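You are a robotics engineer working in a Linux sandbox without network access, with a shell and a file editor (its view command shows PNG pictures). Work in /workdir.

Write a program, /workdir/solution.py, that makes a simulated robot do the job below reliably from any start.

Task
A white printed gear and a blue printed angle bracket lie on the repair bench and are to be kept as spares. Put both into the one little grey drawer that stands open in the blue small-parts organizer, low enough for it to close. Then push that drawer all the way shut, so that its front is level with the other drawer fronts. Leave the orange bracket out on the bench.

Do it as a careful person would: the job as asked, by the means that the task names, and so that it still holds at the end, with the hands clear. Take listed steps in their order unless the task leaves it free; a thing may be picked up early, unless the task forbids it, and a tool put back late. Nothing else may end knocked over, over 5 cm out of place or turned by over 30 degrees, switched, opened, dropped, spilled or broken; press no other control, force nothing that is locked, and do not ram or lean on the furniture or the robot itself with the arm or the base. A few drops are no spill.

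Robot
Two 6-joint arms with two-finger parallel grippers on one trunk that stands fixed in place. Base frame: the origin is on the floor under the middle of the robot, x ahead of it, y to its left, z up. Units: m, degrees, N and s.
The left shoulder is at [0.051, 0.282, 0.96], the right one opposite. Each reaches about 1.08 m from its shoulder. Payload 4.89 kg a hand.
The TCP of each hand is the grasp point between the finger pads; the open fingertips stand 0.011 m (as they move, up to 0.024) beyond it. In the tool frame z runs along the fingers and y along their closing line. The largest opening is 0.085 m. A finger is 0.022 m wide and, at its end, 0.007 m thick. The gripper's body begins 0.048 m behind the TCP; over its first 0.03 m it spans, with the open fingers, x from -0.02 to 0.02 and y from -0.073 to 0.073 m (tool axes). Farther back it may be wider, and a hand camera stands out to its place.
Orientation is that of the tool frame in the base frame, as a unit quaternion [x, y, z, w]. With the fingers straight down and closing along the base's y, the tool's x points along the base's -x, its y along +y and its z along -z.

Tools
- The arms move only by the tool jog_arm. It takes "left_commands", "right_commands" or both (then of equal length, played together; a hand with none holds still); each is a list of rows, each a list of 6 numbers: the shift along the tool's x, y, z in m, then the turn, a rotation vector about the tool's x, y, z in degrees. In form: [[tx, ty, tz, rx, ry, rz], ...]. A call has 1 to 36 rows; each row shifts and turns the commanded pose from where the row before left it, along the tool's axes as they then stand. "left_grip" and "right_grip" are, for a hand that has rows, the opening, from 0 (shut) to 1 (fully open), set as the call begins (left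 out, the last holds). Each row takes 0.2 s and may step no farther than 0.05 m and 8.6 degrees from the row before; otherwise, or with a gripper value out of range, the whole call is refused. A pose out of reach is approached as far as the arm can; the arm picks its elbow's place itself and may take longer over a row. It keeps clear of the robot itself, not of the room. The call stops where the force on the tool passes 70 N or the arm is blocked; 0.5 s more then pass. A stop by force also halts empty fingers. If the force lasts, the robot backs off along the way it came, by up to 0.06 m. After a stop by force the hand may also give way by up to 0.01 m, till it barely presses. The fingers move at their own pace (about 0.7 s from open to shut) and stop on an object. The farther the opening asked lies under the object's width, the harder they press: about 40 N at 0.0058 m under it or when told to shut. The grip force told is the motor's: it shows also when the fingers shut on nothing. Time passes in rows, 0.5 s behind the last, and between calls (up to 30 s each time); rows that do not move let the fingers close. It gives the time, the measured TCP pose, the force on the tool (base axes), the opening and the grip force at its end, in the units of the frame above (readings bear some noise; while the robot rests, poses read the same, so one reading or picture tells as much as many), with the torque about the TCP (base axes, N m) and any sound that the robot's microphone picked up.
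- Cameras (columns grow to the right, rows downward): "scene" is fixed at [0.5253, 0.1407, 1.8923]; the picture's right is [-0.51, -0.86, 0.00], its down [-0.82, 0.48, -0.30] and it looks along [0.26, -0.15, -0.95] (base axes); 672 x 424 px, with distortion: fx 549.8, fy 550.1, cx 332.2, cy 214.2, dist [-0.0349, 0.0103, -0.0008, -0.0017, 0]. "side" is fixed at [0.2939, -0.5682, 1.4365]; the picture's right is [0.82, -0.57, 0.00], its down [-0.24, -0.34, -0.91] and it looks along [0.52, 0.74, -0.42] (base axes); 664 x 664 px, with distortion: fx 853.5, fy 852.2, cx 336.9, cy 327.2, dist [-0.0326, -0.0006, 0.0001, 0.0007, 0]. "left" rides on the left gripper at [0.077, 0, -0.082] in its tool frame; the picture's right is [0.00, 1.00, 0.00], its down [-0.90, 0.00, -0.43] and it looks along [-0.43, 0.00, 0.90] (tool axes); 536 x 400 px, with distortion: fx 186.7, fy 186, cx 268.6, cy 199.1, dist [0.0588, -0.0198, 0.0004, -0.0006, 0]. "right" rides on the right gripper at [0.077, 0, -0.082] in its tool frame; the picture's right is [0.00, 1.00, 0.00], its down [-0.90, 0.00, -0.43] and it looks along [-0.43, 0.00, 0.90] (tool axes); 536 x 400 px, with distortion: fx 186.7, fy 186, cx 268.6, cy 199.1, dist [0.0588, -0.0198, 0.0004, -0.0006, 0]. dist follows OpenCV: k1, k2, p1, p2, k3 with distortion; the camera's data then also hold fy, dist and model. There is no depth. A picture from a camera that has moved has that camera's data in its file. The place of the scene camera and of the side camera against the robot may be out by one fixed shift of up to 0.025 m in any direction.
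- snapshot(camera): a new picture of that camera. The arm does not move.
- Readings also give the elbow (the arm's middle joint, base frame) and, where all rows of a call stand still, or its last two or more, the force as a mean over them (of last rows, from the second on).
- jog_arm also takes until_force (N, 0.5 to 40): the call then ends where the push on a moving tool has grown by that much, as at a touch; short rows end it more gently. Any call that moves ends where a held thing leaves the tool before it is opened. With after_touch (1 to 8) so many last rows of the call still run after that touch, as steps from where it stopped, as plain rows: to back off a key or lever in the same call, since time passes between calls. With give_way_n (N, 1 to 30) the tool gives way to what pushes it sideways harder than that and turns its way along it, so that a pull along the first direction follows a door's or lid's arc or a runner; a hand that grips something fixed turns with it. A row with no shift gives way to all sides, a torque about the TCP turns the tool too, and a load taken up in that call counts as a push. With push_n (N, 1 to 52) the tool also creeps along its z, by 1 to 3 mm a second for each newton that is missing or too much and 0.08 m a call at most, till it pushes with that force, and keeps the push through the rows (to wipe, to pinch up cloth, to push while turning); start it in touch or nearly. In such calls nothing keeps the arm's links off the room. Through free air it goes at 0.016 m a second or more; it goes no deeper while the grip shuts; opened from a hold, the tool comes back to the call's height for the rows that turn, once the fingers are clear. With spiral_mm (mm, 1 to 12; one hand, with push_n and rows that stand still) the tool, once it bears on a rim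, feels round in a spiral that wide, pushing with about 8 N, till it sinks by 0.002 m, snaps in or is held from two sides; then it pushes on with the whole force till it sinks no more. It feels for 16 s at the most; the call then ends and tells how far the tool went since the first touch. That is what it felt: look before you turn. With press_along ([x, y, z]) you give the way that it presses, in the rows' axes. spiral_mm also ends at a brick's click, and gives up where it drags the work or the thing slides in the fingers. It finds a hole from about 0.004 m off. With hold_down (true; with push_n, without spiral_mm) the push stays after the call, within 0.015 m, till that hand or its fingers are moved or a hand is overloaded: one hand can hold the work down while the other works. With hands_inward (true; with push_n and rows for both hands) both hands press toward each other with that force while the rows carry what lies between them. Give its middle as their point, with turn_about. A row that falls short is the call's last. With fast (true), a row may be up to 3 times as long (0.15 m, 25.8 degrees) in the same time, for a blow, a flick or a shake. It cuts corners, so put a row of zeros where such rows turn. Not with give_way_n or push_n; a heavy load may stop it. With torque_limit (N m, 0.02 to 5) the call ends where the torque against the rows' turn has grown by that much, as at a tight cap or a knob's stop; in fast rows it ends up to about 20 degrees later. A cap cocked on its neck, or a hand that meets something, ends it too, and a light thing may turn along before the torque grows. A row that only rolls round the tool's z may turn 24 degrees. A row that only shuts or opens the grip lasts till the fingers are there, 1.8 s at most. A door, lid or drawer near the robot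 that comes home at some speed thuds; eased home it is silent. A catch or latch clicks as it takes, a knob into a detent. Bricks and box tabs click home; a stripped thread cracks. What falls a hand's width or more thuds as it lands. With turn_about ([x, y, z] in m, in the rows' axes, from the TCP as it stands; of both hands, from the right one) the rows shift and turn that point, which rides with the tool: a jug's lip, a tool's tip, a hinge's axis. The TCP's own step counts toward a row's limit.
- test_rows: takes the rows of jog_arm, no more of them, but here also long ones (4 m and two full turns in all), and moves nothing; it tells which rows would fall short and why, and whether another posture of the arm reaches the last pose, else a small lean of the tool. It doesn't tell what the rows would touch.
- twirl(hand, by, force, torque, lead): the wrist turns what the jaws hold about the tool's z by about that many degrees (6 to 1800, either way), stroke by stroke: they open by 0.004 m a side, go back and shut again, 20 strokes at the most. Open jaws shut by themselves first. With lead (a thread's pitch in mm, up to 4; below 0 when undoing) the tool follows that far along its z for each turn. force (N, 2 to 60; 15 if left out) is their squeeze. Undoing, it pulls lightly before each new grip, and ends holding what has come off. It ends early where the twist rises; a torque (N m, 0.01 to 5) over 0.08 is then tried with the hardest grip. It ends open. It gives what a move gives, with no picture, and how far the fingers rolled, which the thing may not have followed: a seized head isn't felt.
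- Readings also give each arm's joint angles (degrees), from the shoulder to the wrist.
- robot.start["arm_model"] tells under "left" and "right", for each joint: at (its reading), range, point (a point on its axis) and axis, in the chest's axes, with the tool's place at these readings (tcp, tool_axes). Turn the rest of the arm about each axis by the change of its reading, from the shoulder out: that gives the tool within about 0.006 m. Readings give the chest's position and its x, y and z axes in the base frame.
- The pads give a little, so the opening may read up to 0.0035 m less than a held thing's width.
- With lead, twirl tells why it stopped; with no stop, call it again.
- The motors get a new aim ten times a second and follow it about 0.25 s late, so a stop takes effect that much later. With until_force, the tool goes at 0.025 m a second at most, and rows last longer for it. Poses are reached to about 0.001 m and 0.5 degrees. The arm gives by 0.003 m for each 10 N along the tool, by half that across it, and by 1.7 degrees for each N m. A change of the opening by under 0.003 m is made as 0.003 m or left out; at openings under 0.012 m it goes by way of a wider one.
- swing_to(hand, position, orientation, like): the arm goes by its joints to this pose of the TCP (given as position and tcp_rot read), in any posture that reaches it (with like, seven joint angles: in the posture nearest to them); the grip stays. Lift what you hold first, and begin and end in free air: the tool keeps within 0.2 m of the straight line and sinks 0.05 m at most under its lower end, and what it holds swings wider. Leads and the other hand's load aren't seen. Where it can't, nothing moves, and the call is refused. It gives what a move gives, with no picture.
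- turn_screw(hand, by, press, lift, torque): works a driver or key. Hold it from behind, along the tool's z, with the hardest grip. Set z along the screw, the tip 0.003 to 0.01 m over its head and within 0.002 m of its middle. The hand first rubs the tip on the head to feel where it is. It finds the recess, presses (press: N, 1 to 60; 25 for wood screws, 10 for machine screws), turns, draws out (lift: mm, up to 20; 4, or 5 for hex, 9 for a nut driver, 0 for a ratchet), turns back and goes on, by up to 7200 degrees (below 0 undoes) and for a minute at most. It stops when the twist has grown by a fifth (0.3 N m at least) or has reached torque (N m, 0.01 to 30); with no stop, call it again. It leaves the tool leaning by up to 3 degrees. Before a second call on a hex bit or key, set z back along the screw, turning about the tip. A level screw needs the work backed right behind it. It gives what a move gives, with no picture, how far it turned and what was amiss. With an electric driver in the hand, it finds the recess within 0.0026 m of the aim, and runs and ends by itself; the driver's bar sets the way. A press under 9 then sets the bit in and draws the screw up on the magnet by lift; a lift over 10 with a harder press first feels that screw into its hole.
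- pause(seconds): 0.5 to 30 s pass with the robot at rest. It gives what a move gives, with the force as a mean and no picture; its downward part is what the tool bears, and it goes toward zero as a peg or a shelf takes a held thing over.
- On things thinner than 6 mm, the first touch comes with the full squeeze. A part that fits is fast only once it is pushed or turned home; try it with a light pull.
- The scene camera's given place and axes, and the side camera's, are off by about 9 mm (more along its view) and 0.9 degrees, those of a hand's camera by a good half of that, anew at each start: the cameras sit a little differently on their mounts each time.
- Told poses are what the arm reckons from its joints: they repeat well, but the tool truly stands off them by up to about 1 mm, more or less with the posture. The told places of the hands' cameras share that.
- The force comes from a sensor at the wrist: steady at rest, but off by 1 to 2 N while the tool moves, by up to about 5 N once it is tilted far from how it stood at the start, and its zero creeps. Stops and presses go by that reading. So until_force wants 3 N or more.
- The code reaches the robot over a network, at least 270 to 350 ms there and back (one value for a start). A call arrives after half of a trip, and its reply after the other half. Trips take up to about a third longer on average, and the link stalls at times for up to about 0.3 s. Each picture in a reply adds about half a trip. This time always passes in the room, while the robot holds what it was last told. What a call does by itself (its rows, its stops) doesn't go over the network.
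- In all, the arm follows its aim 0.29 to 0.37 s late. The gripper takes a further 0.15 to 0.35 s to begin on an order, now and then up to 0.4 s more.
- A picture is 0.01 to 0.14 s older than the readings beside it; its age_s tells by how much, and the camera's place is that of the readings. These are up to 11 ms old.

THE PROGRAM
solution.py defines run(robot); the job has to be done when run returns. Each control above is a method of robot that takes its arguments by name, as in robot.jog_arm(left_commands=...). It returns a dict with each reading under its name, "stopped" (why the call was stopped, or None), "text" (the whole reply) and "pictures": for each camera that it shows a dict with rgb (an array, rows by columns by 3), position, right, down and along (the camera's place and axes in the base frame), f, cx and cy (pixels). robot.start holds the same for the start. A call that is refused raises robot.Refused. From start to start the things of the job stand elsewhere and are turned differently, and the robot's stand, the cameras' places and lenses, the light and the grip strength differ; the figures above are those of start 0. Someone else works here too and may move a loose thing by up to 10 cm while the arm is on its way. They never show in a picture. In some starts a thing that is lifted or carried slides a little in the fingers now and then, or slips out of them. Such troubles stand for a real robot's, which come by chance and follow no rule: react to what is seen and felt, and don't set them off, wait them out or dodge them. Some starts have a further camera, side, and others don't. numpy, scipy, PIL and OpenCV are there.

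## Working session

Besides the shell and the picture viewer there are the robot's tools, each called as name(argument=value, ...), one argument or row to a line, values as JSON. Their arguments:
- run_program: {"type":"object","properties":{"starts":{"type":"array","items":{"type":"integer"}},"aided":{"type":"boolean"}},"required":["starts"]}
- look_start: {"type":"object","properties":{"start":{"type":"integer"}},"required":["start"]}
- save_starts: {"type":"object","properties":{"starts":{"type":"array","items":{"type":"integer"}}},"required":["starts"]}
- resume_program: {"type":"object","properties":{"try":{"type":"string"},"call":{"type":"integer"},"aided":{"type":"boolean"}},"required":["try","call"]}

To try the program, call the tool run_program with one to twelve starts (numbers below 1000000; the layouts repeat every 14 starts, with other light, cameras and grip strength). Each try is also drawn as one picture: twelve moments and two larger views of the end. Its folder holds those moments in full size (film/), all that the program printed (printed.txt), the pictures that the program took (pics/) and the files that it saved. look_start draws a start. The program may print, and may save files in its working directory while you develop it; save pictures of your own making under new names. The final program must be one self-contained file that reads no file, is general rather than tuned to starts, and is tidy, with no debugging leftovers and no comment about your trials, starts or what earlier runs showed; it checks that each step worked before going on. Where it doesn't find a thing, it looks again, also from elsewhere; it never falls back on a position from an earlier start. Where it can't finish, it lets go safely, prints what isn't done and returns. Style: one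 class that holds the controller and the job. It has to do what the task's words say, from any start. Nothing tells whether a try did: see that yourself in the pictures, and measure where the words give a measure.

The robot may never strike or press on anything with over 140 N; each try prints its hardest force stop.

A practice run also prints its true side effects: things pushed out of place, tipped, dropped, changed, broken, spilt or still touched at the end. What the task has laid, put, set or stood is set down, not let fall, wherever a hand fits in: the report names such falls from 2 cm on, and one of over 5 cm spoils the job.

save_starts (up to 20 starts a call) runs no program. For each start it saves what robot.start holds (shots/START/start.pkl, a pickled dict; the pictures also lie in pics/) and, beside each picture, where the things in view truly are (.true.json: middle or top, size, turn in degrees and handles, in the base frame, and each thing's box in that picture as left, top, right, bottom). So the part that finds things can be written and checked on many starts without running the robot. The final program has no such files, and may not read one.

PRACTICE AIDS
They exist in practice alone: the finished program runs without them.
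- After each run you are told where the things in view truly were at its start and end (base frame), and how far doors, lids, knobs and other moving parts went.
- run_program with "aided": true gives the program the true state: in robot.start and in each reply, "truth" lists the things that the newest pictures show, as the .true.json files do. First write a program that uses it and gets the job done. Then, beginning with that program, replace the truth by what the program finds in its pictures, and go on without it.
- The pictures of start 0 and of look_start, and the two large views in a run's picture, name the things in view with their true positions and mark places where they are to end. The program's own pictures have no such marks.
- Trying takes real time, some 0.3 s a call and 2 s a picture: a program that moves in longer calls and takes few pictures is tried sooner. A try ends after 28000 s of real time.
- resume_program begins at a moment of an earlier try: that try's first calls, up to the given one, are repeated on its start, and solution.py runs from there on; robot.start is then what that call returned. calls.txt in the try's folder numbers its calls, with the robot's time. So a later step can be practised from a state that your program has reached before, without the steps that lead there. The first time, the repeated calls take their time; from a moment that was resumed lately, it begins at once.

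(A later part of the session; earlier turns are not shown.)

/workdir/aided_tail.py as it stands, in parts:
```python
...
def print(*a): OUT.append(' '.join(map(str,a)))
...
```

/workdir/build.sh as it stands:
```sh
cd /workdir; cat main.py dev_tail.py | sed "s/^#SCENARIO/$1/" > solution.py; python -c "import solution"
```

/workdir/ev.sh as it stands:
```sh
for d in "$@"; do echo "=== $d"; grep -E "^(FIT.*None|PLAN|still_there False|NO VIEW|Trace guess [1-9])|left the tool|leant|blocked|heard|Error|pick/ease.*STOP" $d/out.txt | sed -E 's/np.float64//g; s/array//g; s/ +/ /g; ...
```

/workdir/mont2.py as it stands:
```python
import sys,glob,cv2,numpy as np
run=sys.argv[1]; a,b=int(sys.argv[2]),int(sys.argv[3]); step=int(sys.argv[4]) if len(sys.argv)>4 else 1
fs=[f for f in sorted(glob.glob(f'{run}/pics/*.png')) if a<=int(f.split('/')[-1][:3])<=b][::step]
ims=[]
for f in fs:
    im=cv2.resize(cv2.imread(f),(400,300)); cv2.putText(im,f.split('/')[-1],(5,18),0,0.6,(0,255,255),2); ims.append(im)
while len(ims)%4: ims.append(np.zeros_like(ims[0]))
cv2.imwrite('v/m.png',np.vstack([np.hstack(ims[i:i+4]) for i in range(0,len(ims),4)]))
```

run_program(
  starts=[50001,50002,50003,50004,50005,50006,50007,50008,50009,50010,50011,50012],
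)

```text
start 50001: the program ran to its end; ended at 241 s after 85 calls; force stops 0; side effects: none; picture: runs/026_start50001/film.png
truly, at the start (base frame, m): printed gear middle [0.765, 0.002, 0.909], turned 166.0 degrees; spare compartment top [1.034, -0.054, 0.908], turned -90.0 degrees; printed bracket middle [0.677, -0.371, 0.918], turned -156.0 degrees; spare drawer middle [1.047, -0.054, 0.925], slid to 0.13 (shut 0.0, open 0.16); printed bracket middle [0.678, -0.3, 0.918], turned -180.0 degrees; pliers middle [0.768, 0.093, 0.908], turned -20.0 degrees; new brass nozzle middle [0.74, -0.39, 0.904], turned -180.0 degrees
truly, at the end (base frame, m): printed gear middle [1.168, -0.054, 0.917], turned 136.0 degrees; printed bracket middle [1.114, -0.047, 0.926], turned -90.0 degrees; spare drawer middle [1.177, -0.054, 0.925], slid to -0.0 (shut 0.0, open 0.16); printed bracket middle [0.678, -0.3, 0.918], turned -180.0 degrees; wire brush middle [0.743, -0.533, 0.918], turned 178.0 degrees; new brass nozzle middle [0.74, -0.39, 0.904], turned -180.0 degrees; cross screwdriver middle [0.75, 0.35, 0.915], turned -75.0 degrees
truly, parts that move: spare drawer slides from 0 (shut) to 160 (open) mm: 130 at the start, -0 to 130 on the way, -0 at the end; spring drawer slides from 0 (shut) to 160 (open) mm: 0 at the start, 0 to 0 on the way, 0 at the end; desiccant drawer slides from 0 (shut) to 160 (open) mm: 0 at the start, 0 to 0 on the way, 0 at the end; pulley drawer slides from 0 (shut) to 160 (open) mm: 0 at the start, 0 to 0 on the way, 0 at the end; board drawer slides from 0 (shut) to 160 (open) mm: 0 at the start, 0 to 0 on the way, 0 at the end; saver drawer slides from 0 (shut) to 160 (open) mm: 0 at the start, 0 to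 0 on the way, 0 at the end; bearing drawer slides from 0 (shut) to 160 (open) mm: 0 at the start, 0 to 0 on the way, 0 at the end; hot end drawer slides from 0 (shut) to 370 (open) mm: 0 at the start, 0 to 0 on the way, 0 at the end
Done: the gear and the bracket are in the drawer, and it is shut.

start 50002: the program ran to its end; ended at 267 s after 101 calls; force stops 0; side effects: none; picture: runs/026_start50002/film.png
truly, at the start (base frame, m): printed gear middle [0.625, -0.071, 0.909], turned 139.0 degrees; spare compartment top [0.934, -0.004, 0.908], turned -90.0 degrees; printed bracket middle [0.717, -0.164, 0.918], turned -140.0 degrees; spare drawer middle [0.947, -0.004, 0.925], slid to 0.13 (shut 0.0, open 0.16); pliers middle [0.668, 0.142, 0.908], turned -20.0 degrees; printed bracket middle [0.697, -0.25, 0.918], turned 180.0 degrees
truly, at the end (base frame, m): printed gear middle [1.081, -0.004, 0.917], turned 123.0 degrees; spare compartment top [1.064, -0.004, 0.908], turned -90.0 degrees; printed bracket middle [1.02, 0.011, 0.926], turned -92.0 degrees; spare drawer middle [1.077, -0.004, 0.925], slid to -0.0 (shut 0.0, open 0.16); wire brush middle [0.643, -0.483, 0.918], turned 178.0 degrees; cross screwdriver middle [0.65, 0.4, 0.915], turned -75.0 degrees; printed bracket middle [0.697, -0.25, 0.918], turned 180.0 degrees; hex key set middle [0.65, 0.65, 0.914], turned -90.0 degrees
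truly, parts that move: spare drawer slides from 0 (shut) to 160 (open) mm: 130 at the start, -0 to 130 on the way, -0 at the end; spring drawer slides from 0 (shut) to 160 (open) mm: 0 at the start, 0 to 0 on the way, 0 at the end; pulley drawer slides from 0 (shut) to 160 (open) mm: 0 at the start, 0 to 0 on the way, 0 at the end; desiccant drawer slides from 0 (shut) to 160 (open) mm: 0 at the start, 0 to 0 on the way, 0 at the end; board drawer slides from 0 (shut) to 160 (open) mm: 0 at the start, 0 to 0 on the way, 0 at the end; saver drawer slides from 0 (shut) to 160 (open) mm: 0 at the start, 0 to 0 on the way, 0 at the end; bearing drawer slides from 0 (shut) to 160 (open) mm: 0 at the start, 0 to 0 on the way, 0 at the end; thumbwheel drawer slides from 0 (shut) to 160 (open) mm: 0 at the start, 0 to 0 on the way, 0 at the end
Done: the gear and the bracket are in the drawer, and it is shut.

start 50003: the program ran to its end; ended at 185 s after 72 calls; force stops 0; side effects: none; picture: runs/026_start50003/film.png
truly, at the start (base frame, m): printed gear middle [0.638, -0.076, 0.909], turned -28.0 degrees; spare compartment top [0.984, -0.054, 0.908], turned -90.0 degrees; printed bracket middle [0.692, -0.161, 0.918], turned -169.0 degrees; spare drawer middle [0.997, -0.054, 0.925], slid to 0.13 (shut 0.0, open 0.16); printed bracket middle [0.732, -0.3, 0.918], turned 180.0 degrees; pliers middle [0.718, 0.092, 0.908], turned -20.0 degrees; wire brush middle [0.693, -0.533, 0.918], turned 178.0 degrees
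truly, at the end (base frame, m): printed gear middle [1.119, -0.047, 0.917], turned -33.0 degrees; spare compartment top [1.114, -0.054, 0.908], turned -90.0 degrees; printed bracket middle [1.066, -0.038, 0.926], turned -90.0 degrees; spare drawer middle [1.127, -0.054, 0.925], slid to -0.0 (shut 0.0, open 0.16); wire brush middle [0.693, -0.533, 0.918], turned 178.0 degrees; cross screwdriver middle [0.7, 0.35, 0.915], turned -75.0 degrees; printed bracket middle [0.732, -0.3, 0.918], turned 180.0 degrees; hex key set middle [0.7, 0.6, 0.914], turned -90.0 degrees
truly, parts that move: spare drawer slides from 0 (shut) to 160 (open) mm: 130 at the start, -0 to 130 on the way, -0 at the end; spring drawer slides from 0 (shut) to 160 (open) mm: 0 at the start, 0 to 0 on the way, 0 at the end; desiccant drawer slides from 0 (shut) to 160 (open) mm: 0 at the start, 0 to 0 on the way, 0 at the end; pulley drawer slides from 0 (shut) to 160 (open) mm: 0 at the start, 0 to 0 on the way, 0 at the end; board drawer slides from 0 (shut) to 160 (open) mm: 0 at the start, 0 to 0 on the way, 0 at the end; saver drawer slides from 0 (shut) to 160 (open) mm: 0 at the start, 0 to 0 on the way, 0 at the end; bearing drawer slides from 0 (shut) to 160 (open) mm: 0 at the start, 0 to 0 on the way, 0 at the end; thumbwheel drawer slides from 0 (shut) to 160 (open) mm: 0 at the start, 0 to 0 on the way, 0 at the end
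Done: the gear and the bracket are in the drawer, and it is shut.

start 50004: the program ran to its end; ended at 215 s after 79 calls; force stops 0; side effects: none; picture: runs/026_start50004/film.png
truly, at the start (base frame, m): printed gear middle [0.628, -0.05, 0.909], turned -86.0 degrees; spare compartment top [0.984, -0.004, 0.908], turned -90.0 degrees; printed bracket middle [0.742, -0.304, 0.918], turned -79.0 degrees; spare drawer middle [0.997, -0.004, 0.925], slid to 0.13 (shut 0.0, open 0.16); pliers middle [0.718, 0.142, 0.908], turned -20.0 degrees; printed bracket middle [0.661, -0.25, 0.918], turned 180.0 degrees
truly, at the end (base frame, m): printed gear middle [1.12, 0.005, 0.917], turned -92.0 degrees; spare compartment top [1.114, -0.004, 0.908], turned -90.0 degrees; printed bracket middle [1.063, 0.005, 0.926], turned -91.0 degrees; spare drawer middle [1.127, -0.004, 0.925], slid to -0.0 (shut 0.0, open 0.16); wire brush middle [0.693, -0.483, 0.918], turned 178.0 degrees; cross screwdriver middle [0.7, 0.4, 0.915], turned -75.0 degrees; new brass nozzle middle [0.69, -0.34, 0.904], turned 180.0 degrees; printed bracket middle [0.661, -0.25, 0.918], turned 180.0 degrees
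truly, parts that move: spare drawer slides from 0 (shut) to 160 (open) mm: 130 at the start, -0 to 130 on the way, -0 at the end; spring drawer slides from 0 (shut) to 160 (open) mm: 0 at the start, 0 to 0 on the way, 0 at the end; pulley drawer slides from 0 (shut) to 160 (open) mm: 0 at the start, 0 to 0 on the way, 0 at the end; desiccant drawer slides from 0 (shut) to 160 (open) mm: 0 at the start, 0 to 0 on the way, 0 at the end; board drawer slides from 0 (shut) to 160 (open) mm: 0 at the start, 0 to 0 on the way, 0 at the end; bearing drawer slides from 0 (shut) to 160 (open) mm: 0 at the start, 0 to 0 on the way, 0 at the end; saver drawer slides from 0 (shut) to 160 (open) mm: 0 at the start, 0 to 0 on the way, 0 at the end; thumbwheel drawer slides from 0 (shut) to 160 (open) mm: 0 at the start, 0 to 0 on the way, 0 at the end
Done: the gear and the bracket are in the drawer, and it is shut.

start 50005: the program ran to its end; ended at 198 s after 72 calls; force stops 0; side effects: none; picture: runs/026_start50005/film.png
truly, at the start (base frame, m): printed gear middle [0.659, -0.075, 0.909], turned 149.0 degrees; spare compartment top [0.984, -0.004, 0.908], turned -90.0 degrees; printed bracket middle [0.754, -0.086, 0.918], turned 157.0 degrees; spare drawer middle [0.997, -0.004, 0.925], slid to 0.13 (shut 0.0, open 0.16); printed bracket middle [0.66, -0.25, 0.918], turned 180.0 degrees
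truly, at the end (base frame, m): printed gear middle [1.116, 0.003, 0.917], turned 144.0 degrees; spare compartment top [1.114, -0.004, 0.908], turned -90.0 degrees; printed bracket middle [1.062, -0.02, 0.926], turned 90.0 degrees; spare drawer middle [1.127, -0.004, 0.925], slid to -0.0 (shut 0.0, open 0.16); wire brush middle [0.693, -0.483, 0.918], turned 178.0 degrees; cross screwdriver middle [0.7, 0.4, 0.915], turned -75.0 degrees; printed bracket middle [0.66, -0.25, 0.918], turned 180.0 degrees
truly, parts that move: spare drawer slides from 0 (shut) to 160 (open) mm: 130 at the start, -0 to 130 on the way, -0 at the end; spring drawer slides from 0 (shut) to 160 (open) mm: 0 at the start, 0 to 0 on the way, 0 at the end; pulley drawer slides from 0 (shut) to 160 (open) mm: 0 at the start, 0 to 0 on the way, 0 at the end; desiccant drawer slides from 0 (shut) to 160 (open) mm: 0 at the start, 0 to 0 on the way, 0 at the end; board drawer slides from 0 (shut) to 160 (open) mm: 0 at the start, 0 to 0 on the way, 0 at the end; saver drawer slides from 0 (shut) to 160 (open) mm: 0 at the start, 0 to 0 on the way, 0 at the end; bearing drawer slides from 0 (shut) to 160 (open) mm: 0 at the start, 0 to 0 on the way, 0 at the end; thumbwheel drawer slides from 0 (shut) to 160 (open) mm: 0 at the start, 0 to 0 on the way, 0 at the end
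Done: the gear and the bracket are in the drawer, and it is shut.

start 50006: the program ran to its end; ended at 228 s after 85 calls; force stops 0; side effects: none; picture: runs/026_start50006/film.png
truly, at the start (base frame, m): printed gear middle [0.712, -0.177, 0.909], turned -1.0 degrees; spare compartment top [0.984, -0.004, 0.908], turned -90.0 degrees; printed bracket middle [0.622, -0.162, 0.918], turned -63.0 degrees; spare drawer middle [0.997, -0.004, 0.925], slid to 0.13 (shut 0.0, open 0.16); printed bracket middle [0.656, -0.25, 0.918], turned 180.0 degrees; new brass nozzle middle [0.69, -0.34, 0.904], turned 180.0 degrees; pliers middle [0.718, 0.142, 0.908], turned -20.0 degrees; wire brush middle [0.693, -0.483, 0.918], turned 178.0 degrees; worn brass nozzle middle [0.8, -0.42, 0.974], turned -90.0 degrees
truly, at the end (base frame, m): printed gear middle [1.121, 0.002, 0.917], turned -6.0 degrees; spare compartment top [1.114, -0.004, 0.908], turned -90.0 degrees; printed bracket middle [1.064, 0.003, 0.926], turned -91.0 degrees; spare drawer middle [1.127, -0.004, 0.925], slid to -0.0 (shut 0.0, open 0.16); wire brush middle [0.693, -0.483, 0.918], turned 178.0 degrees; cross screwdriver middle [0.7, 0.4, 0.915], turned -75.0 degrees; new brass nozzle middle [0.69, -0.34, 0.904], turned 180.0 degrees; printed bracket middle [0.656, -0.25, 0.918], turned 180.0 degrees; worn brass nozzle middle [0.8, -0.42, 0.974], turned -90.0 degrees
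truly, parts that move: spare drawer slides from 0 (shut) to 160 (open) mm: 130 at the start, -0 to 130 on the way, -0 at the end; spring drawer slides from 0 (shut) to 160 (open) mm: 0 at the start, 0 to 0 on the way, 0 at the end; desiccant drawer slides from 0 (shut) to 160 (open) mm: 0 at the start, 0 to 0 on the way, 0 at the end; pulley drawer slides from 0 (shut) to 160 (open) mm: 0 at the start, 0 to 0 on the way, 0 at the end; board drawer slides from 0 (shut) to 160 (open) mm: 0 at the start, 0 to 0 on the way, 0 at the end; saver drawer slides from 0 (shut) to 160 (open) mm: 0 at the start, 0 to 0 on the way, 0 at the end; bearing drawer slides from 0 (shut) to 160 (open) mm: 0 at the start, 0 to 0 on the way, 0 at the end; thumbwheel drawer slides from 0 (shut) to 160 (open) mm: 0 at the start, 0 to 0 on the way, 0 at the end
Done: the gear and the bracket are in the drawer, and it is shut.

start 50007: the program ran to its end; ended at 183 s after 72 calls; force stops 0; side effects: none; picture: runs/026_start50007/film.png
truly, at the start (base frame, m): printed gear middle [0.525, 0.568, 0.909], turned 158.0 degrees; spare compartment top [0.663, 0.728, 0.908], turned -45.0 degrees; printed bracket middle [0.494, 0.449, 0.918], turned 46.0 degrees; spare drawer middle [0.672, 0.738, 0.925], slid to 0.13 (shut 0.0, open 0.16); pliers middle [0.372, 0.644, 0.908], turned 25.0 degrees; printed bracket middle [0.607, 0.325, 0.918], turned -135.0 degrees; desiccant canister middle [0.751, 0.783, 1.001], turned 48.0 degrees; desiccant canister middle [0.722, 0.823, 1.001], turned 120.0 degrees; spring drawer middle [0.764, 0.83, 1.065], slid to 0.0 (shut 0.0, open 0.16); control board middle [0.634, 0.892, 0.984], turned -48.0 degrees; pulley drawer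 middle [0.668, 0.926, 1.065], slid to 0.0 (shut 0.0, open 0.16); desiccant drawer middle [0.764, 0.83, 0.995], slid to 0.0 (shut 0.0, open 0.16)
truly, at the end (base frame, m): printed gear middle [0.758, 0.825, 0.917], turned 175.0 degrees; spare compartment top [0.755, 0.82, 0.908], turned -45.0 degrees; printed bracket middle [0.731, 0.774, 0.926], turned 135.0 degrees; spare drawer middle [0.764, 0.83, 0.925], slid to -0.0 (shut 0.0, open 0.16); printed bracket middle [0.607, 0.325, 0.918], turned -135.0 degrees; pliers middle [0.372, 0.644, 0.908], turned 25.0 degrees
truly, parts that move: spare drawer slides from 0 (shut) to 160 (open) mm: 130 at the start, -0 to 130 on the way, -0 at the end; spring drawer slides from 0 (shut) to 160 (open) mm: 0 at the start, 0 to 0 on the way, 0 at the end; pulley drawer slides from 0 (shut) to 160 (open) mm: 0 at the start, 0 to 0 on the way, 0 at the end; desiccant drawer slides from 0 (shut) to 160 (open) mm: 0 at the start, 0 to 0 on the way, 0 at the end; board drawer slides from 0 (shut) to 160 (open) mm: 0 at the start, 0 to 0 on the way, 0 at the end; saver drawer slides from 0 (shut) to 160 (open) mm: 0 at the start, 0 to 0 on the way, 0 at the end; bearing drawer slides from 0 (shut) to 160 (open) mm: 0 at the start, 0 to 0 on the way, 0 at the end; thumbwheel drawer slides from 0 (shut) to 160 (open) mm: 0 at the start, 0 to 0 on the way, 0 at the end
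Done: the gear and the bracket are in the drawer, and it is shut.

start 50008: the program ran to its end; ended at 184 s after 72 calls; force stops 0; side effects: none; picture: runs/026_start50008/film.png
truly, at the start (base frame, m): printed gear middle [0.77, 0.097, 0.909], turned 107.0 degrees; spare compartment top [0.984, 0.196, 0.908], turned -90.0 degrees; printed bracket middle [0.761, -0.164, 0.92], turned -175.0 degrees; spare drawer middle [0.997, 0.196, 0.925], slid to 0.13 (shut 0.0, open 0.16); printed bracket middle [0.7, -0.1, 0.918], turned -180.0 degrees; wire brush middle [0.693, -0.283, 0.918], turned 178.0 degrees; pliers middle [0.718, 0.343, 0.908], turned -20.0 degrees; worn brass nozzle middle [0.8, -0.22, 0.974], turned -90.0 degrees
truly, at the end (base frame, m): printed gear middle [1.118, 0.196, 0.917], turned 123.0 degrees; printed bracket middle [1.062, 0.211, 0.926], turned -90.0 degrees; spare drawer middle [1.127, 0.196, 0.925], slid to -0.0 (shut 0.0, open 0.16); wire brush middle [0.693, -0.283, 0.918], turned 178.0 degrees; belt pulley middle [0.67, -0.56, 0.908], turned -180.0 degrees; ball bearing middle [0.7, -0.48, 0.903], turned -180.0 degrees; pliers middle [0.718, 0.343, 0.908], turned -20.0 degrees; cross screwdriver middle [0.7, 0.6, 0.915], turned -75.0 degrees
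truly, parts that move: spare drawer slides from 0 (shut) to 160 (open) mm: 130 at the start, -0 to 130.1 on the way, -0 at the end; spring drawer slides from 0 (shut) to 160 (open) mm: 0 at the start, 0 to 0 on the way, 0 at the end; desiccant drawer slides from 0 (shut) to 160 (open) mm: 0 at the start, 0 to 0 on the way, 0 at the end; pulley drawer slides from 0 (shut) to 160 (open) mm: 0 at the start, 0 to 0 on the way, 0 at the end; board drawer slides from 0 (shut) to 160 (open) mm: 0 at the start, 0 to 0 on the way, 0 at the end; saver drawer slides from 0 (shut) to 160 (open) mm: 0 at the start, 0 to 0 on the way, 0 at the end; bearing drawer slides from 0 (shut) to 160 (open) mm: 0 at the start, 0 to 0 on the way, 0 at the end; thumbwheel drawer slides from 0 (shut) to 160 (open) mm: 0 at the start, 0 to 0 on the way, 0 at the end
Done: the gear and the bracket are in the drawer, and it is shut.

start 50009: the program ran to its end; ended at 233 s after 85 calls; force stops 0; side effects: none; picture: runs/026_start50009/film.png
truly, at the start (base frame, m): printed gear middle [-0.014, 0.67, 0.909], turned 66.0 degrees; spare compartment top [0.004, 0.984, 0.908], turned 0.0 degrees; printed bracket middle [0.276, 0.68, 0.918], turned -151.0 degrees; spare drawer middle [0.004, 0.997, 0.925], slid to 0.13 (shut 0.0, open 0.16); printed bracket middle [0.189, 0.7, 0.918], turned -90.0 degrees; wire brush middle [0.483, 0.693, 0.918], turned -92.0 degrees
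truly, at the end (base frame, m): printed gear middle [0.001, 1.12, 0.917], turned -33.0 degrees; printed bracket middle [0.021, 1.063, 0.926], turned -180.0 degrees; spare drawer middle [0.004, 1.127, 0.925], slid to -0.0 (shut 0.0, open 0.16); wire brush middle [0.483, 0.693, 0.918], turned -92.0 degrees
truly, parts that move: spare drawer slides from 0 (shut) to 160 (open) mm: 130 at the start, -0 to 130 on the way, -0 at the end; spring drawer slides from 0 (shut) to 160 (open) mm: 0 at the start, 0 to 0 on the way, 0 at the end; desiccant drawer slides from 0 (shut) to 160 (open) mm: 0 at the start, 0 to 0 on the way, 0 at the end; pulley drawer slides from 0 (shut) to 160 (open) mm: 0 at the start, 0 to 0 on the way, 0 at the end; board drawer slides from 0 (shut) to 160 (open) mm: 0 at the start, 0 to 0 on the way, 0 at the end; saver drawer slides from 0 (shut) to 160 (open) mm: 0 at the start, 0 to 0 on the way, 0 at the end; bearing drawer slides from 0 (shut) to 160 (open) mm: 0 at the start, 0 to 0 on the way, 0 at the end; thumbwheel drawer slides from 0 (shut) to 160 (open) mm: 0 at the start, 0 to 0 on the way, 0 at the end
Done: the gear and the bracket are in the drawer, and it is shut.

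start 50010: the program ran to its end; ended at 184 s after 72 calls; force stops 0; side effects: none; picture: runs/026_start50010/film.png
truly, at the start (base frame, m): printed gear middle [0.722, -0.112, 0.909], turned 156.0 degrees; spare compartment top [0.984, -0.054, 0.908], turned -90.0 degrees; printed bracket middle [0.627, -0.329, 0.918], turned 41.0 degrees; spare drawer middle [0.997, -0.054, 0.925], slid to 0.13 (shut 0.0, open 0.16)
truly, at the end (base frame, m): printed gear middle [1.118, -0.055, 0.917], turned 140.0 degrees; spare compartment top [1.114, -0.054, 0.908], turned -90.0 degrees; printed bracket middle [1.063, -0.071, 0.926], turned 90.0 degrees; spare drawer middle [1.127, -0.054, 0.925], slid to -0.0 (shut 0.0, open 0.16); wire brush middle [0.693, -0.533, 0.918], turned 178.0 degrees; printed bracket middle [0.7, -0.435, 0.918], turned 180.0 degrees; cross screwdriver middle [0.7, 0.35, 0.915], turned -75.0 degrees; new brass nozzle middle [0.69, -0.39, 0.904], turned 180.0 degrees; hex key set middle [0.7, 0.6, 0.914], turned -90.0 degrees
truly, parts that move: spare drawer slides from 0 (shut) to 160 (open) mm: 130 at the start, -0 to 130 on the way, -0 at the end; spring drawer slides from 0 (shut) to 160 (open) mm: 0 at the start, 0 to 0 on the way, 0 at the end; pulley drawer slides from 0 (shut) to 160 (open) mm: 0 at the start, 0 to 0 on the way, 0 at the end; desiccant drawer slides from 0 (shut) to 160 (open) mm: 0 at the start, 0 to 0 on the way, 0 at the end; board drawer slides from 0 (shut) to 160 (open) mm: 0 at the start, 0 to 0 on the way, 0 at the end; saver drawer slides from 0 (shut) to 160 (open) mm: 0 at the start, 0 to 0 on the way, 0 at the end; bearing drawer slides from 0 (shut) to 160 (open) mm: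 0 at the start, 0 to 0 on the way, 0 at the end; thumbwheel drawer slides from 0 (shut) to 160 (open) mm: 0 at the start, 0 to 0 on the way, 0 at the end
Done: the gear and the bracket are in the drawer, and it is shut.

start 50011: the program ran to its end; ended at 235 s after 85 calls; force stops 0; side effects: none; picture: runs/026_start50011/film.png
truly, at the start (base frame, m): printed gear middle [0.701, -0.198, 0.909], turned -38.0 degrees; spare compartment top [1.034, -0.054, 0.908], turned -90.0 degrees; printed bracket middle [0.803, -0.193, 0.918], turned -121.0 degrees; spare drawer middle [1.047, -0.054, 0.925], slid to 0.13 (shut 0.0, open 0.16); new brass nozzle middle [0.74, -0.39, 0.904], turned 180.0 degrees; printed bracket middle [0.75, -0.434, 0.918], turned 180.0 degrees
truly, at the end (base frame, m): printed gear middle [1.167, -0.055, 0.917], turned -44.0 degrees; spare compartment top [1.164, -0.054, 0.908], turned -90.0 degrees; printed bracket middle [1.113, -0.045, 0.926], turned -91.0 degrees; spare drawer middle [1.177, -0.054, 0.925], slid to -0.0 (shut 0.0, open 0.16); wire brush middle [0.743, -0.533, 0.918], turned 178.0 degrees; printed bracket middle [0.75, -0.434, 0.918], turned 180.0 degrees; cross screwdriver middle [0.75, 0.35, 0.915], turned -75.0 degrees; new brass nozzle middle [0.74, -0.39, 0.904], turned 180.0 degrees
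truly, parts that move: spare drawer slides from 0 (shut) to 160 (open) mm: 130 at the start, -0 to 130 on the way, -0 at the end; spring drawer slides from 0 (shut) to 160 (open) mm: 0 at the start, 0 to 0 on the way, 0 at the end; pulley drawer slides from 0 (shut) to 160 (open) mm: 0 at the start, 0 to 0 on the way, 0 at the end; desiccant drawer slides from 0 (shut) to 160 (open) mm: 0 at the start, 0 to 0 on the way, 0 at the end; board drawer slides from 0 (shut) to 160 (open) mm: 0 at the start, 0 to 0 on the way, 0 at the end; saver drawer slides from 0 (shut) to 160 (open) mm: 0 at the start, 0 to 0 on the way, 0 at the end; bearing drawer slides from 0 (shut) to 160 (open) mm: 0 at the start, 0 to 0 on the way, 0 at the end; thumbwheel drawer slides from 0 (shut) to 160 (open) mm: 0 at the start, 0 to 0 on the way, 0 at the end
Done: the gear and the bracket are in the drawer, and it is shut.

start 50012: the program ran to its end; ended at 318 s after 128 calls; force stops 0; side effects: none; picture: runs/026_start50012/film.png
truly, at the start (base frame, m): printed gear middle [0.603, 0.037, 0.909], turned 14.0 degrees; spare compartment top [0.934, 0.146, 0.908], turned -90.0 degrees; printed bracket middle [0.698, 0.0, 0.918], turned 69.0 degrees; spare drawer middle [0.947, 0.146, 0.925], slid to 0.13 (shut 0.0, open 0.16); printed bracket middle [0.62, -0.1, 0.918], turned -180.0 degrees; wire brush middle [0.643, -0.333, 0.918], turned 178.0 degrees; pliers middle [0.668, 0.293, 0.908], turned -20.0 degrees
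truly, at the end (base frame, m): printed gear middle [1.069, 0.147, 0.917], turned 45.0 degrees; printed bracket middle [1.013, 0.131, 0.926], turned 91.0 degrees; spare drawer middle [1.077, 0.146, 0.925], slid to -0.0 (shut 0.0, open 0.16); wire brush middle [0.643, -0.333, 0.918], turned 178.0 degrees; ball bearing middle [0.65, -0.53, 0.903], turned -180.0 degrees; pliers middle [0.668, 0.293, 0.908], turned -20.0 degrees; belt pulley middle [0.62, -0.61, 0.908], turned -180.0 degrees
truly, parts that move: spare drawer slides from 0 (shut) to 160 (open) mm: 130 at the start, -0 to 130 on the way, -0 at the end; spring drawer slides from 0 (shut) to 160 (open) mm: 0 at the start, 0 to 0 on the way, 0 at the end; desiccant drawer slides from 0 (shut) to 160 (open) mm: 0 at the start, 0 to 0 on the way, 0 at the end; pulley drawer slides from 0 (shut) to 160 (open) mm: 0 at the start, 0 to 0 on the way, 0 at the end; board drawer slides from 0 (shut) to 160 (open) mm: 0 at the start, 0 to 0 on the way, 0 at the end; saver drawer slides from 0 (shut) to 160 (open) mm: 0 at the start, 0 to 0 on the way, 0 at the end; bearing drawer slides from 0 (shut) to 160 (open) mm: 0 at the start, 0 to 0 on the way, 0 at the end; thumbwheel drawer slides from 0 (shut) to 160 (open) mm: 0 at the start, 0 to 0 on the way, 0 at the end
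Done: the gear and the bracket are in the drawer, and it is shut.
```

```bash
cd /workdir; python - <<'E'
import glob,itertools
for d in sorted(glob.glob('runs/02[346]_start*')):
    c=[l.split()[-1] for l in open(d+'/calls.txt') if l.strip() and l[0].isdigit()]
    out=[];n=0
    for x in c:
        if x=='snapshot': out.append(n); n=0
        else: n+=1
    print(d[5:].ljust(16),len(c),' '.join(map(str,out+[n])))
E
python mont2.py runs/026_start50012 45 150; cp v/m.png v/m1.png; python -c "
import cv2; im=cv2.imread('v/m1.png'); print(im.shape); cv2.imwrite('v/m1.png',cv2.resize(im,None,fx=0.75,fy=0.75,interpolation=cv2.INTER_AREA))"
```

```text
023_start1008    72 2 1 1 1 1 1 1 1 3 8 1 1 1 1 1 1 3 8 1 1 9 1 1
023_start1009    106 2 1 1 1 1 1 1 1 3 8 1 1 1 1 1 1 3 4 1 1 1 3 8 1 1 1 3 8 1 1 9 1 1
023_start1010    85 2 1 1 1 1 1 1 1 3 8 1 1 1 1 1 1 3 2 1 1 1 3 8 1 1 9 1 1
023_start1011    72 2 1 1 1 1 1 1 1 3 8 1 1 1 1 1 1 3 8 1 1 9 1 1
023_start1012    72 2 1 1 1 1 1 1 1 3 8 1 1 1 1 1 1 3 8 1 1 9 1 1
023_start1013    72 2 1 1 1 1 1 1 1 3 8 1 1 1 1 1 1 3 8 1 1 9 1 1
023_start1014    85 2 1 1 1 1 1 1 1 3 2 1 1 1 3 8 1 1 1 1 1 1 3 8 1 1 9 1 1
024_start1015    85 2 1 1 1 1 1 1 1 3 2 1 1 1 3 8 1 1 1 1 1 1 3 8 1 1 9 1 1
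024_start1016    82 2 1 1 1 1 1 1 1 3 8 1 1 1 1 1 1 1 1 1 1 1 3 8 1 1 9 1 1
024_start1017    72 2 1 1 1 1 1 1 1 3 8 1 1 1 1 1 1 3 8 1 1 9 1 1
024_start1018    79 2 1 1 1 2 1 1 1 1 1 1 3 8 1 1 1 1 1 1 3 8 1 1 9 1 1
024_start1019    79 2 1 1 1 2 1 1 1 1 1 1 3 8 1 1 1 1 1 1 3 8 1 1 9 1 1
024_start1020    79 2 1 1 1 2 1 1 1 1 1 1 3 8 1 1 1 1 1 1 3 8 1 1 9 1 1
024_start1021    72 2 1 1 1 1 1 1 1 3 8 1 1 1 1 1 1 3 8 1 1 9 1 1
026_start50001   85 2 1 1 1 1 1 1 1 3 2 1 1 1 3 8 1 1 1 1 1 1 3 8 1 1 9 1 1
026_start50002   101 2 1 1 1 1 1 1 1 3 7 1 1 3 4 1 1 3 8 1 1 1 1 1 1 3 8 1 1 9 1 1
026_start50003   72 2 1 1 1 1 1 1 1 3 8 1 1 1 1 1 1 3 8 1 1 9 1 1
026_start50004   79 2 1 1 1 2 1 1 1 1 1 1 3 8 1 1 1 1 1 1 3 8 1 1 9 1 1
026_start50005   72 2 1 1 1 1 1 1 1 3 8 1 1 1 1 1 1 3 8 1 1 9 1 1
026_start50006   85 2 1 1 1 1 1 1 1 3 8 1 1 1 1 1 1 3 2 1 1 1 3 8 1 1 9 1 1
026_start50007   72 2 1 1 1 1 1 1 1 3 8 1 1 1 1 1 1 3 8 1 1 9 1 1
026_start50008   72 2 1 1 1 1 1 1 1 3 8 1 1 1 1 1 1 3 8 1 1 9 1 1
026_start50009   85 2 1 1 1 1 1 1 1 3 2 1 1 1 3 8 1 1 1 1 1 1 3 8 1 1 9 1 1
026_start50010   72 2 1 1 1 1 1 1 1 3 8 1 1 1 1 1 1 3 8 1 1 9 1 1
026_start50011   85 2 1 1 1 1 1 1 1 3 2 1 1 1 3 8 1 1 1 1 1 1 3 8 1 1 9 1 1
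026_start50012   128 2 1 1 1 1 1 1 1 3 7 1 1 3 8 1 1 1 1 1 1 3 2 1 1 1 3 4 1 1 1 1 1 1 1 1 1 3 8 1 1 9 1 1
(2100, 1600, 3)
```

View /workdir/v/m1.png

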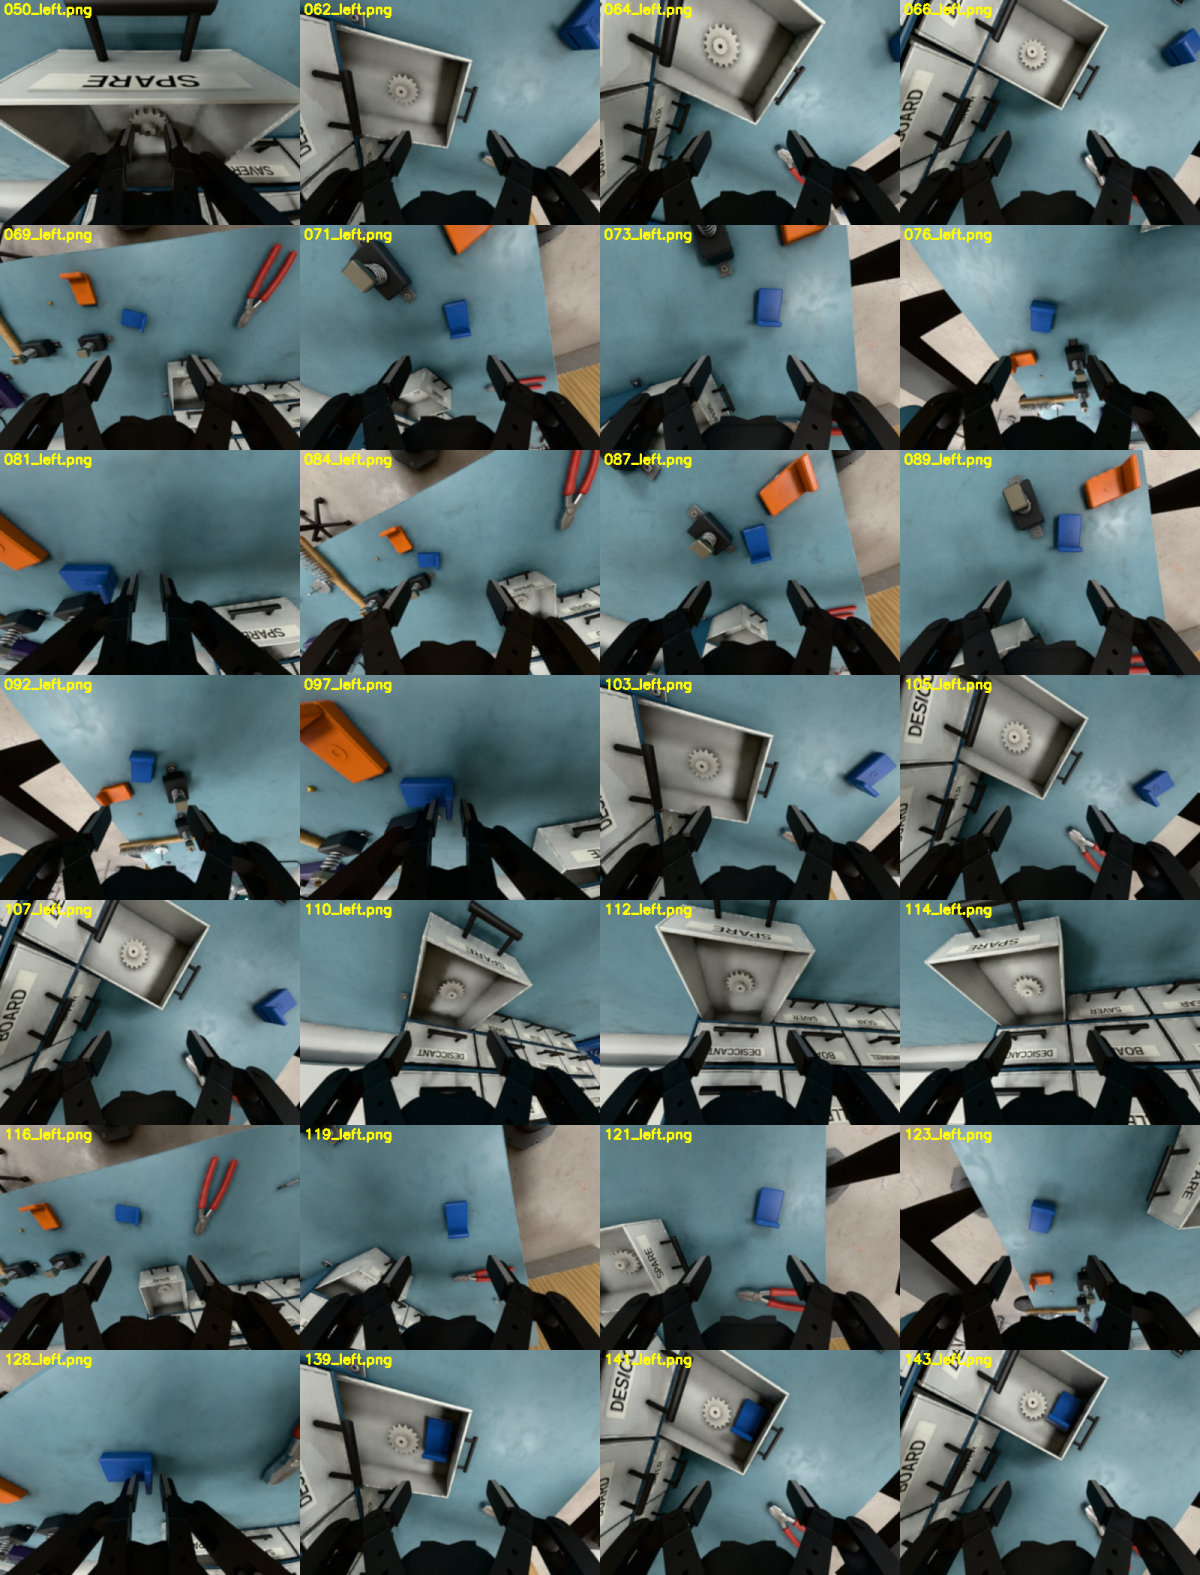

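```bash
cd /workdir; bash build.sh ""
```

```text
(no output)
```

run_program(
  starts=[50002,50012,1016],
  aided=true,
)

```text
start 50002: the program ran to its end; ended at 187 s after 72 calls; force stops 0; side effects: none; picture: runs/027_start50002/film.png
truly, at the start (base frame, m): printed gear middle [0.625, -0.071, 0.909], turned 139.0 degrees; spare compartment top [0.934, -0.004, 0.908], turned -90.0 degrees; printed bracket middle [0.717, -0.164, 0.918], turned -140.0 degrees; spare drawer middle [0.947, -0.004, 0.925], slid to 0.13 (shut 0.0, open 0.16); pliers middle [0.668, 0.142, 0.908], turned -20.0 degrees; printed bracket middle [0.697, -0.25, 0.918], turned 180.0 degrees
truly, at the end (base frame, m): printed gear middle [1.072, -0.003, 0.917], turned 125.0 degrees; spare compartment top [1.064, -0.004, 0.908], turned -90.0 degrees; printed bracket middle [1.013, 0.012, 0.926], turned -90.0 degrees; spare drawer middle [1.077, -0.004, 0.925], slid to -0.0 (shut 0.0, open 0.16); wire brush middle [0.643, -0.483, 0.918], turned 178.0 degrees; cross screwdriver middle [0.65, 0.4, 0.915], turned -75.0 degrees; printed bracket middle [0.697, -0.25, 0.918], turned 180.0 degrees; hex key set middle [0.65, 0.65, 0.914], turned -90.0 degrees
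truly, parts that move: spare drawer slides from 0 (shut) to 160 (open) mm: 130 at the start, -0 to 130 on the way, -0 at the end; spring drawer slides from 0 (shut) to 160 (open) mm: 0 at the start, 0 to 0 on the way, 0 at the end; pulley drawer slides from 0 (shut) to 160 (open) mm: 0 at the start, 0 to 0 on the way, 0 at the end; desiccant drawer slides from 0 (shut) to 160 (open) mm: 0 at the start, 0 to 0 on the way, 0 at the end; board drawer slides from 0 (shut) to 160 (open) mm: 0 at the start, 0 to 0 on the way, 0 at the end; saver drawer slides from 0 (shut) to 160 (open) mm: 0 at the start, 0 to 0 on the way, 0 at the end; bearing drawer slides from 0 (shut) to 160 (open) mm: 0 at the start, 0 to 0 on the way, 0 at the end; thumbwheel drawer slides from 0 (shut) to 160 (open) mm: 0 at the start, 0 to 0 on the way, 0 at the end
Done: the gear and the bracket are in the drawer, and it is shut.

start 50012: the program ran to its end; ended at 183 s after 72 calls; force stops 0; side effects: none; picture: runs/027_start50012/film.png
truly, at the start (base frame, m): printed gear middle [0.603, 0.037, 0.909], turned 14.0 degrees; spare compartment top [0.934, 0.146, 0.908], turned -90.0 degrees; printed bracket middle [0.698, 0.0, 0.918], turned 69.0 degrees; spare drawer middle [0.947, 0.146, 0.925], slid to 0.13 (shut 0.0, open 0.16); printed bracket middle [0.62, -0.1, 0.918], turned -180.0 degrees; wire brush middle [0.643, -0.333, 0.918], turned 178.0 degrees; pliers middle [0.668, 0.293, 0.908], turned -20.0 degrees
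truly, at the end (base frame, m): printed gear middle [1.067, 0.146, 0.917], turned 44.0 degrees; printed bracket middle [1.015, 0.13, 0.926], turned 91.0 degrees; spare drawer middle [1.077, 0.146, 0.925], slid to -0.0 (shut 0.0, open 0.16); wire brush middle [0.643, -0.333, 0.918], turned 178.0 degrees; ball bearing middle [0.65, -0.53, 0.903], turned -180.0 degrees; pliers middle [0.668, 0.293, 0.908], turned -20.0 degrees; belt pulley middle [0.62, -0.61, 0.908], turned -180.0 degrees
truly, parts that move: spare drawer slides from 0 (shut) to 160 (open) mm: 130 at the start, -0 to 130 on the way, -0 at the end; spring drawer slides from 0 (shut) to 160 (open) mm: 0 at the start, 0 to 0 on the way, 0 at the end; desiccant drawer slides from 0 (shut) to 160 (open) mm: 0 at the start, 0 to 0 on the way, 0 at the end; pulley drawer slides from 0 (shut) to 160 (open) mm: 0 at the start, 0 to 0 on the way, 0 at the end; board drawer slides from 0 (shut) to 160 (open) mm: 0 at the start, 0 to 0 on the way, 0 at the end; saver drawer slides from 0 (shut) to 160 (open) mm: 0 at the start, 0 to 0 on the way, 0 at the end; bearing drawer slides from 0 (shut) to 160 (open) mm: 0 at the start, 0 to 0 on the way, 0 at the end; thumbwheel drawer slides from 0 (shut) to 160 (open) mm: 0 at the start, 0 to 0 on the way, 0 at the end
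Done: the gear and the bracket are in the drawer, and it is shut.

start 1016: the program ran to its end; ended at 190 s after 72 calls; force stops 0; side effects: none; picture: runs/027_start1016/film.png
truly, at the start (base frame, m): printed gear middle [0.625, -0.071, 0.909], turned 139.0 degrees; spare compartment top [0.934, -0.004, 0.908], turned -90.0 degrees; printed bracket middle [0.717, -0.164, 0.918], turned -140.0 degrees; spare drawer middle [0.947, -0.004, 0.925], slid to 0.13 (shut 0.0, open 0.16); new brass nozzle middle [0.64, -0.34, 0.904], turned 180.0 degrees; printed bracket middle [0.697, -0.25, 0.918], turned 180.0 degrees; worn brass nozzle middle [0.75, -0.42, 0.974], turned -90.0 degrees; wire brush middle [0.643, -0.483, 0.918], turned 178.0 degrees; pliers middle [0.668, 0.142, 0.908], turned -20.0 degrees; cross screwdriver middle [0.65, 0.4, 0.915], turned -75.0 degrees
truly, at the end (base frame, m): printed gear middle [1.069, -0.004, 0.917], turned 131.0 degrees; spare compartment top [1.064, -0.004, 0.908], turned -90.0 degrees; printed bracket middle [1.013, 0.012, 0.926], turned -90.0 degrees; spare drawer middle [1.077, -0.004, 0.925], slid to -0.0 (shut 0.0, open 0.16); wire brush middle [0.643, -0.483, 0.918], turned 178.0 degrees; cross screwdriver middle [0.65, 0.4, 0.915], turned -75.0 degrees; new brass nozzle middle [0.64, -0.34, 0.904], turned 180.0 degrees; worn brass nozzle middle [0.75, -0.42, 0.974], turned -90.0 degrees; printed bracket middle [0.697, -0.25, 0.918], turned 180.0 degrees; hex key set middle [0.65, 0.65, 0.914], turned -90.0 degrees
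truly, parts that move: spare drawer slides from 0 (shut) to 160 (open) mm: 130 at the start, -0 to 130 on the way, -0 at the end; spring drawer slides from 0 (shut) to 160 (open) mm: 0 at the start, 0 to 0 on the way, 0 at the end; desiccant drawer slides from 0 (shut) to 160 (open) mm: 0 at the start, 0 to 0 on the way, 0 at the end; pulley drawer slides from 0 (shut) to 160 (open) mm: 0 at the start, 0 to 0 on the way, 0 at the end; board drawer slides from 0 (shut) to 160 (open) mm: 0 at the start, 0 to 0 on the way, 0 at the end; saver drawer slides from 0 (shut) to 160 (open) mm: 0 at the start, 0 to 0 on the way, 0 at the end; bearing drawer slides from 0 (shut) to 160 (open) mm: 0 at the start, 0 to 0 on the way, 0 at the end; hot end drawer slides from 0 (shut) to 370 (open) mm: 0 at the start, 0 to 0 on the way, 0 at the end
Done: the gear and the bracket are in the drawer, and it is shut.
```

```bash
cd /workdir; cp main.py solution.py; for d in runs/027*; do echo "=== $d"; grep -E "^(FIT|PLAN|blobs|still_there False)|left the tool|leant|blocked|heard|Error|/ease.*STOP" $d/out.txt | grep -v KIND | sed -E 's/np.float64//g; s/array//g; s/ +/ /g; s/stopped in row ([0-9]+) \([a-z]+ hand\): /r\1 /; s/the force on the tool changed by as much as was asked.*/FORCE/; s/; the commanded pose[^[]*//' | cut -c1-185; done
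```

```text
=== runs/027_start1016
blobs gear scene [[0.604, -0.1], [0.748, -0.321], [0.698, 0.098], [0.838, 0.016], [0.505, 0.103], [0.644, -0.578]]
blobs gear right [[0.623, -0.073]]
FIT gear (0, ([ 0.6263, -0.0712, 0.9001]), 0, 'D', ([-0.2248, -0.0665, 0. ])) true [([0.625, -0.071, 0.909], 139.0, 0)] 0.6s
PLAN ('right', ([ 0.624, -0.072, 0.935, 15. , 10. ]), 0.018, (0.55), '->', ([ 0.083, -0. , 0.047]), 0, (25.0), (1.33)) 2.7s
 [69] r carry/carry/ease/move 10 {'until_force': 3.5} [ 0.9332 -0.0047 0.9481 0.1119 25.07 ] J 19.5 w 0.0176 F [-0.2, 0.0, 0.7] STOP r10 FORCE
FIT gear (0, ([ 0.9401, -0.0033, 0.9081]), 0, 'D', ([0.089, 0.001, 0.008])) true [([0.939, -0.004, 0.917], 131.0, 0)] 0.8s
blobs bracket scene [[0.695, -0.191], [0.808, -0.837]]
blobs bracket right [[0.717, -0.165]]
FIT bracket (0, ([ 0.7177, -0.1649, 0.9001]), -139, 'D', ([-0.1336, -0.1603, 0. ])) true [([0.717, -0.164, 0.918], -140.0, 0), ([0.697, -0.25, 0.918], 180.0, 0)] 0.3s
PLAN ('right', ([ 0.699, -0.183, 0.945, -49.428, 15. ]), 0.008, (0.25), '->', ([ 0.036, -0.01 , 0.053]), 0, (15.0), (1.58)) 1.6s
 [132] r carry/carry/ease/move 10 {'until_force': 3.5} [ 0.8868 -0.014 0.9538 -0.1135 15.5148] J 19.1 w 0.0079 F [0.0, 0.3, 0.0] STOP r10 FORCE
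FIT bracket (0, ([0.8835, 0.0115, 0.9081]), -91, 'D', ([0.0324, 0.0159, 0.008 ])) true [([0.884, 0.012, 0.926], -90.0, 0)] 0.2s
=== runs/027_start50002
blobs gear scene [[0.638, -0.062], [0.736, 0.145], [0.655, -0.882], [0.662, -0.554], [0.762, -0.29], [0.66, -0.683], [0.845, -0.852], [0.96, -0.854]]
blobs gear right [[0.623, -0.072]]
FIT gear (0, ([ 0.6241, -0.0713, 0.9 ]), 0, 'D', ([-0.2249, -0.0679, 0. ])) true [([0.625, -0.071, 0.909], 139.0, 0)] 0.7s
PLAN ('right', ([ 0.621, -0.072, 0.935, 15. , 10. ]), 0.018, (0.55), '->', ([ 0.083, -0. , 0.047]), 0, (25.0), (1.31)) 2.8s
FIT gear (0, ([ 0.9394, -0.0027, 0.908 ]), 0, 'D', ([0.0906, 0.0021, 0.008 ])) true [([0.942, -0.003, 0.917], 125.0, 0)] 0.8s
blobs bracket scene [[0.731, -0.158], [0.945, 0.65], [1.003, 0.662], [0.933, 0.769], [0.948, 0.854]]
blobs bracket right [[0.716, -0.165]]
FIT bracket (0, ([ 0.7158, -0.1647, 0.9 ]), -139, 'D', ([-0.1322, -0.1609, 0. ])) true [([0.717, -0.164, 0.918], -140.0, 0), ([0.697, -0.25, 0.918], 180.0, 0)] 0.2s
PLAN ('right', ([ 0.697, -0.183, 0.944, -48.788, 15. ]), 0.008, (0.24), '->', ([ 0.036, -0.01 , 0.053]), 0, (15.0), (1.37)) 1.6s
 [130] r carry/carry/ease/move 10 {'until_force': 3.5} [ 0.8849 -0.0147 0.9528 -0.4545 15.1739] J 19.1 w 0.008 F [-0.3, 0.1, 0.5] STOP r11 FORCE
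FIT bracket (0, ([0.8811, 0.0112, 0.908 ]), -92, 'D', ([0.032 , 0.0158, 0.008 ])) true [([0.883, 0.012, 0.926], -90.0, 0)] 0.2s
=== runs/027_start50012
blobs gear scene [[0.623, 0.047], [0.666, -0.727], [0.669, -0.395], [0.768, -0.14], [0.746, 0.283], [1.042, 0.063], [0.669, -0.523], [1.274, -0.005]]
blobs gear left [[0.601, 0.038]]
FIT gear (0, ([0.6028, 0.0369, 0.9 ]), 0, 'D', ([-0.2474, -0.1065, 0. ])) true [([0.603, 0.037, 0.909], 14.0, 0)] 0.6s
PLAN ('left', ([ 0.6 , 0.038, 0.935, -30. , 10. ]), 0.018, (0.55), '->', ([ 0.083, -0. , 0.047]), 0, (25.0), (1.29)) 4.2s
 [69] l carry/carry/ease/move 10 {'until_force': 3.5} [ 0.9298 0.1457 0.9509 0.4349 24.96 ] J 10.4 w 0.0173 F [0.6, -1.4, 1.1] STOP r7 FORCE
FIT gear (0, ([0.9374, 0.1468, 0.908 ]), 0, 'D', ([0.0871, 0.0009, 0.008 ])) true [([0.937, 0.146, 0.917], 44.0, 0)] 0.8s
blobs bracket scene [[0.717, 0.009]]
blobs bracket left [[0.698, 0.001]]
FIT bracket (0, ([ 0.6978, -0.0002, 0.9 ]), 69, 'D', ([-0.1535, -0.1444, 0. ])) true [([0.698, 0.0, 0.918], 69.0, 0), ([0.62, -0.1, 0.918], -180.0, 0)] 0.3s
PLAN ('left', ([ 0.709, 0.023, 0.945, -20.843, 15. ]), 0.008, (0.1), '->', ([0.036, 0.01 , 0.053]), 0, (15.0), (1.72)) 1.7s
 [130] l carry/carry/ease/move 11 {'until_force': 3.5} [ 0.8859 0.1559 0.9535 0.6969 15.0607] J 9.6 w 0.008 F [0.8, -1.3, 0.0] STOP r11 FORCE
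FIT bracket (0, ([0.8828, 0.1299, 0.908 ]), 92, 'D', ([ 0.0325, -0.0157, 0.008 ])) true [([0.885, 0.13, 0.926], 91.0, 0)] 0.2s
```

```bash
cd /workdir; sed -n '21,28p' runs/026_start50002/calls.txt; head -3 runs/026_start50002/calls.txt; sed -n '21,28p' runs/026_start50012/calls.txt; cat > solution.py <<'E'
def run(robot):
    s = robot.start
    for l in s["text"].split("\n"):
        if any(k in l for k in ("stopped", "position", "wrist_force", "width", "heard", "leant")) and "chest" not in l:
            print(l[:150])
E
python mont2.py runs/024_start1016 38 72; python -c "
import cv2; im=cv2.imread('v/m.png'); cv2.imwrite('v/m1.png',cv2.resize(im,None,fx=0.75,fy=0.75,interpolation=cv2.INTER_AREA))"
```

```text
21 54.2 s snapshot
22 56.1 s jog_arm
23 58.5 s jog_arm
24 61.9 s jog_arm
25 64.8 s jog_arm
26 66.8 s jog_arm
27 68.7 s jog_arm
28 71.0 s jog_arm
1 3.0 s jog_arm
2 6.9 s jog_arm
3 7.3 s snapshot
21 54.6 s snapshot
22 56.8 s jog_arm
23 59.1 s jog_arm
24 62.5 s jog_arm
25 66.2 s jog_arm
26 68.1 s jog_arm
27 70.3 s jog_arm
28 74.8 s jog_arm
```

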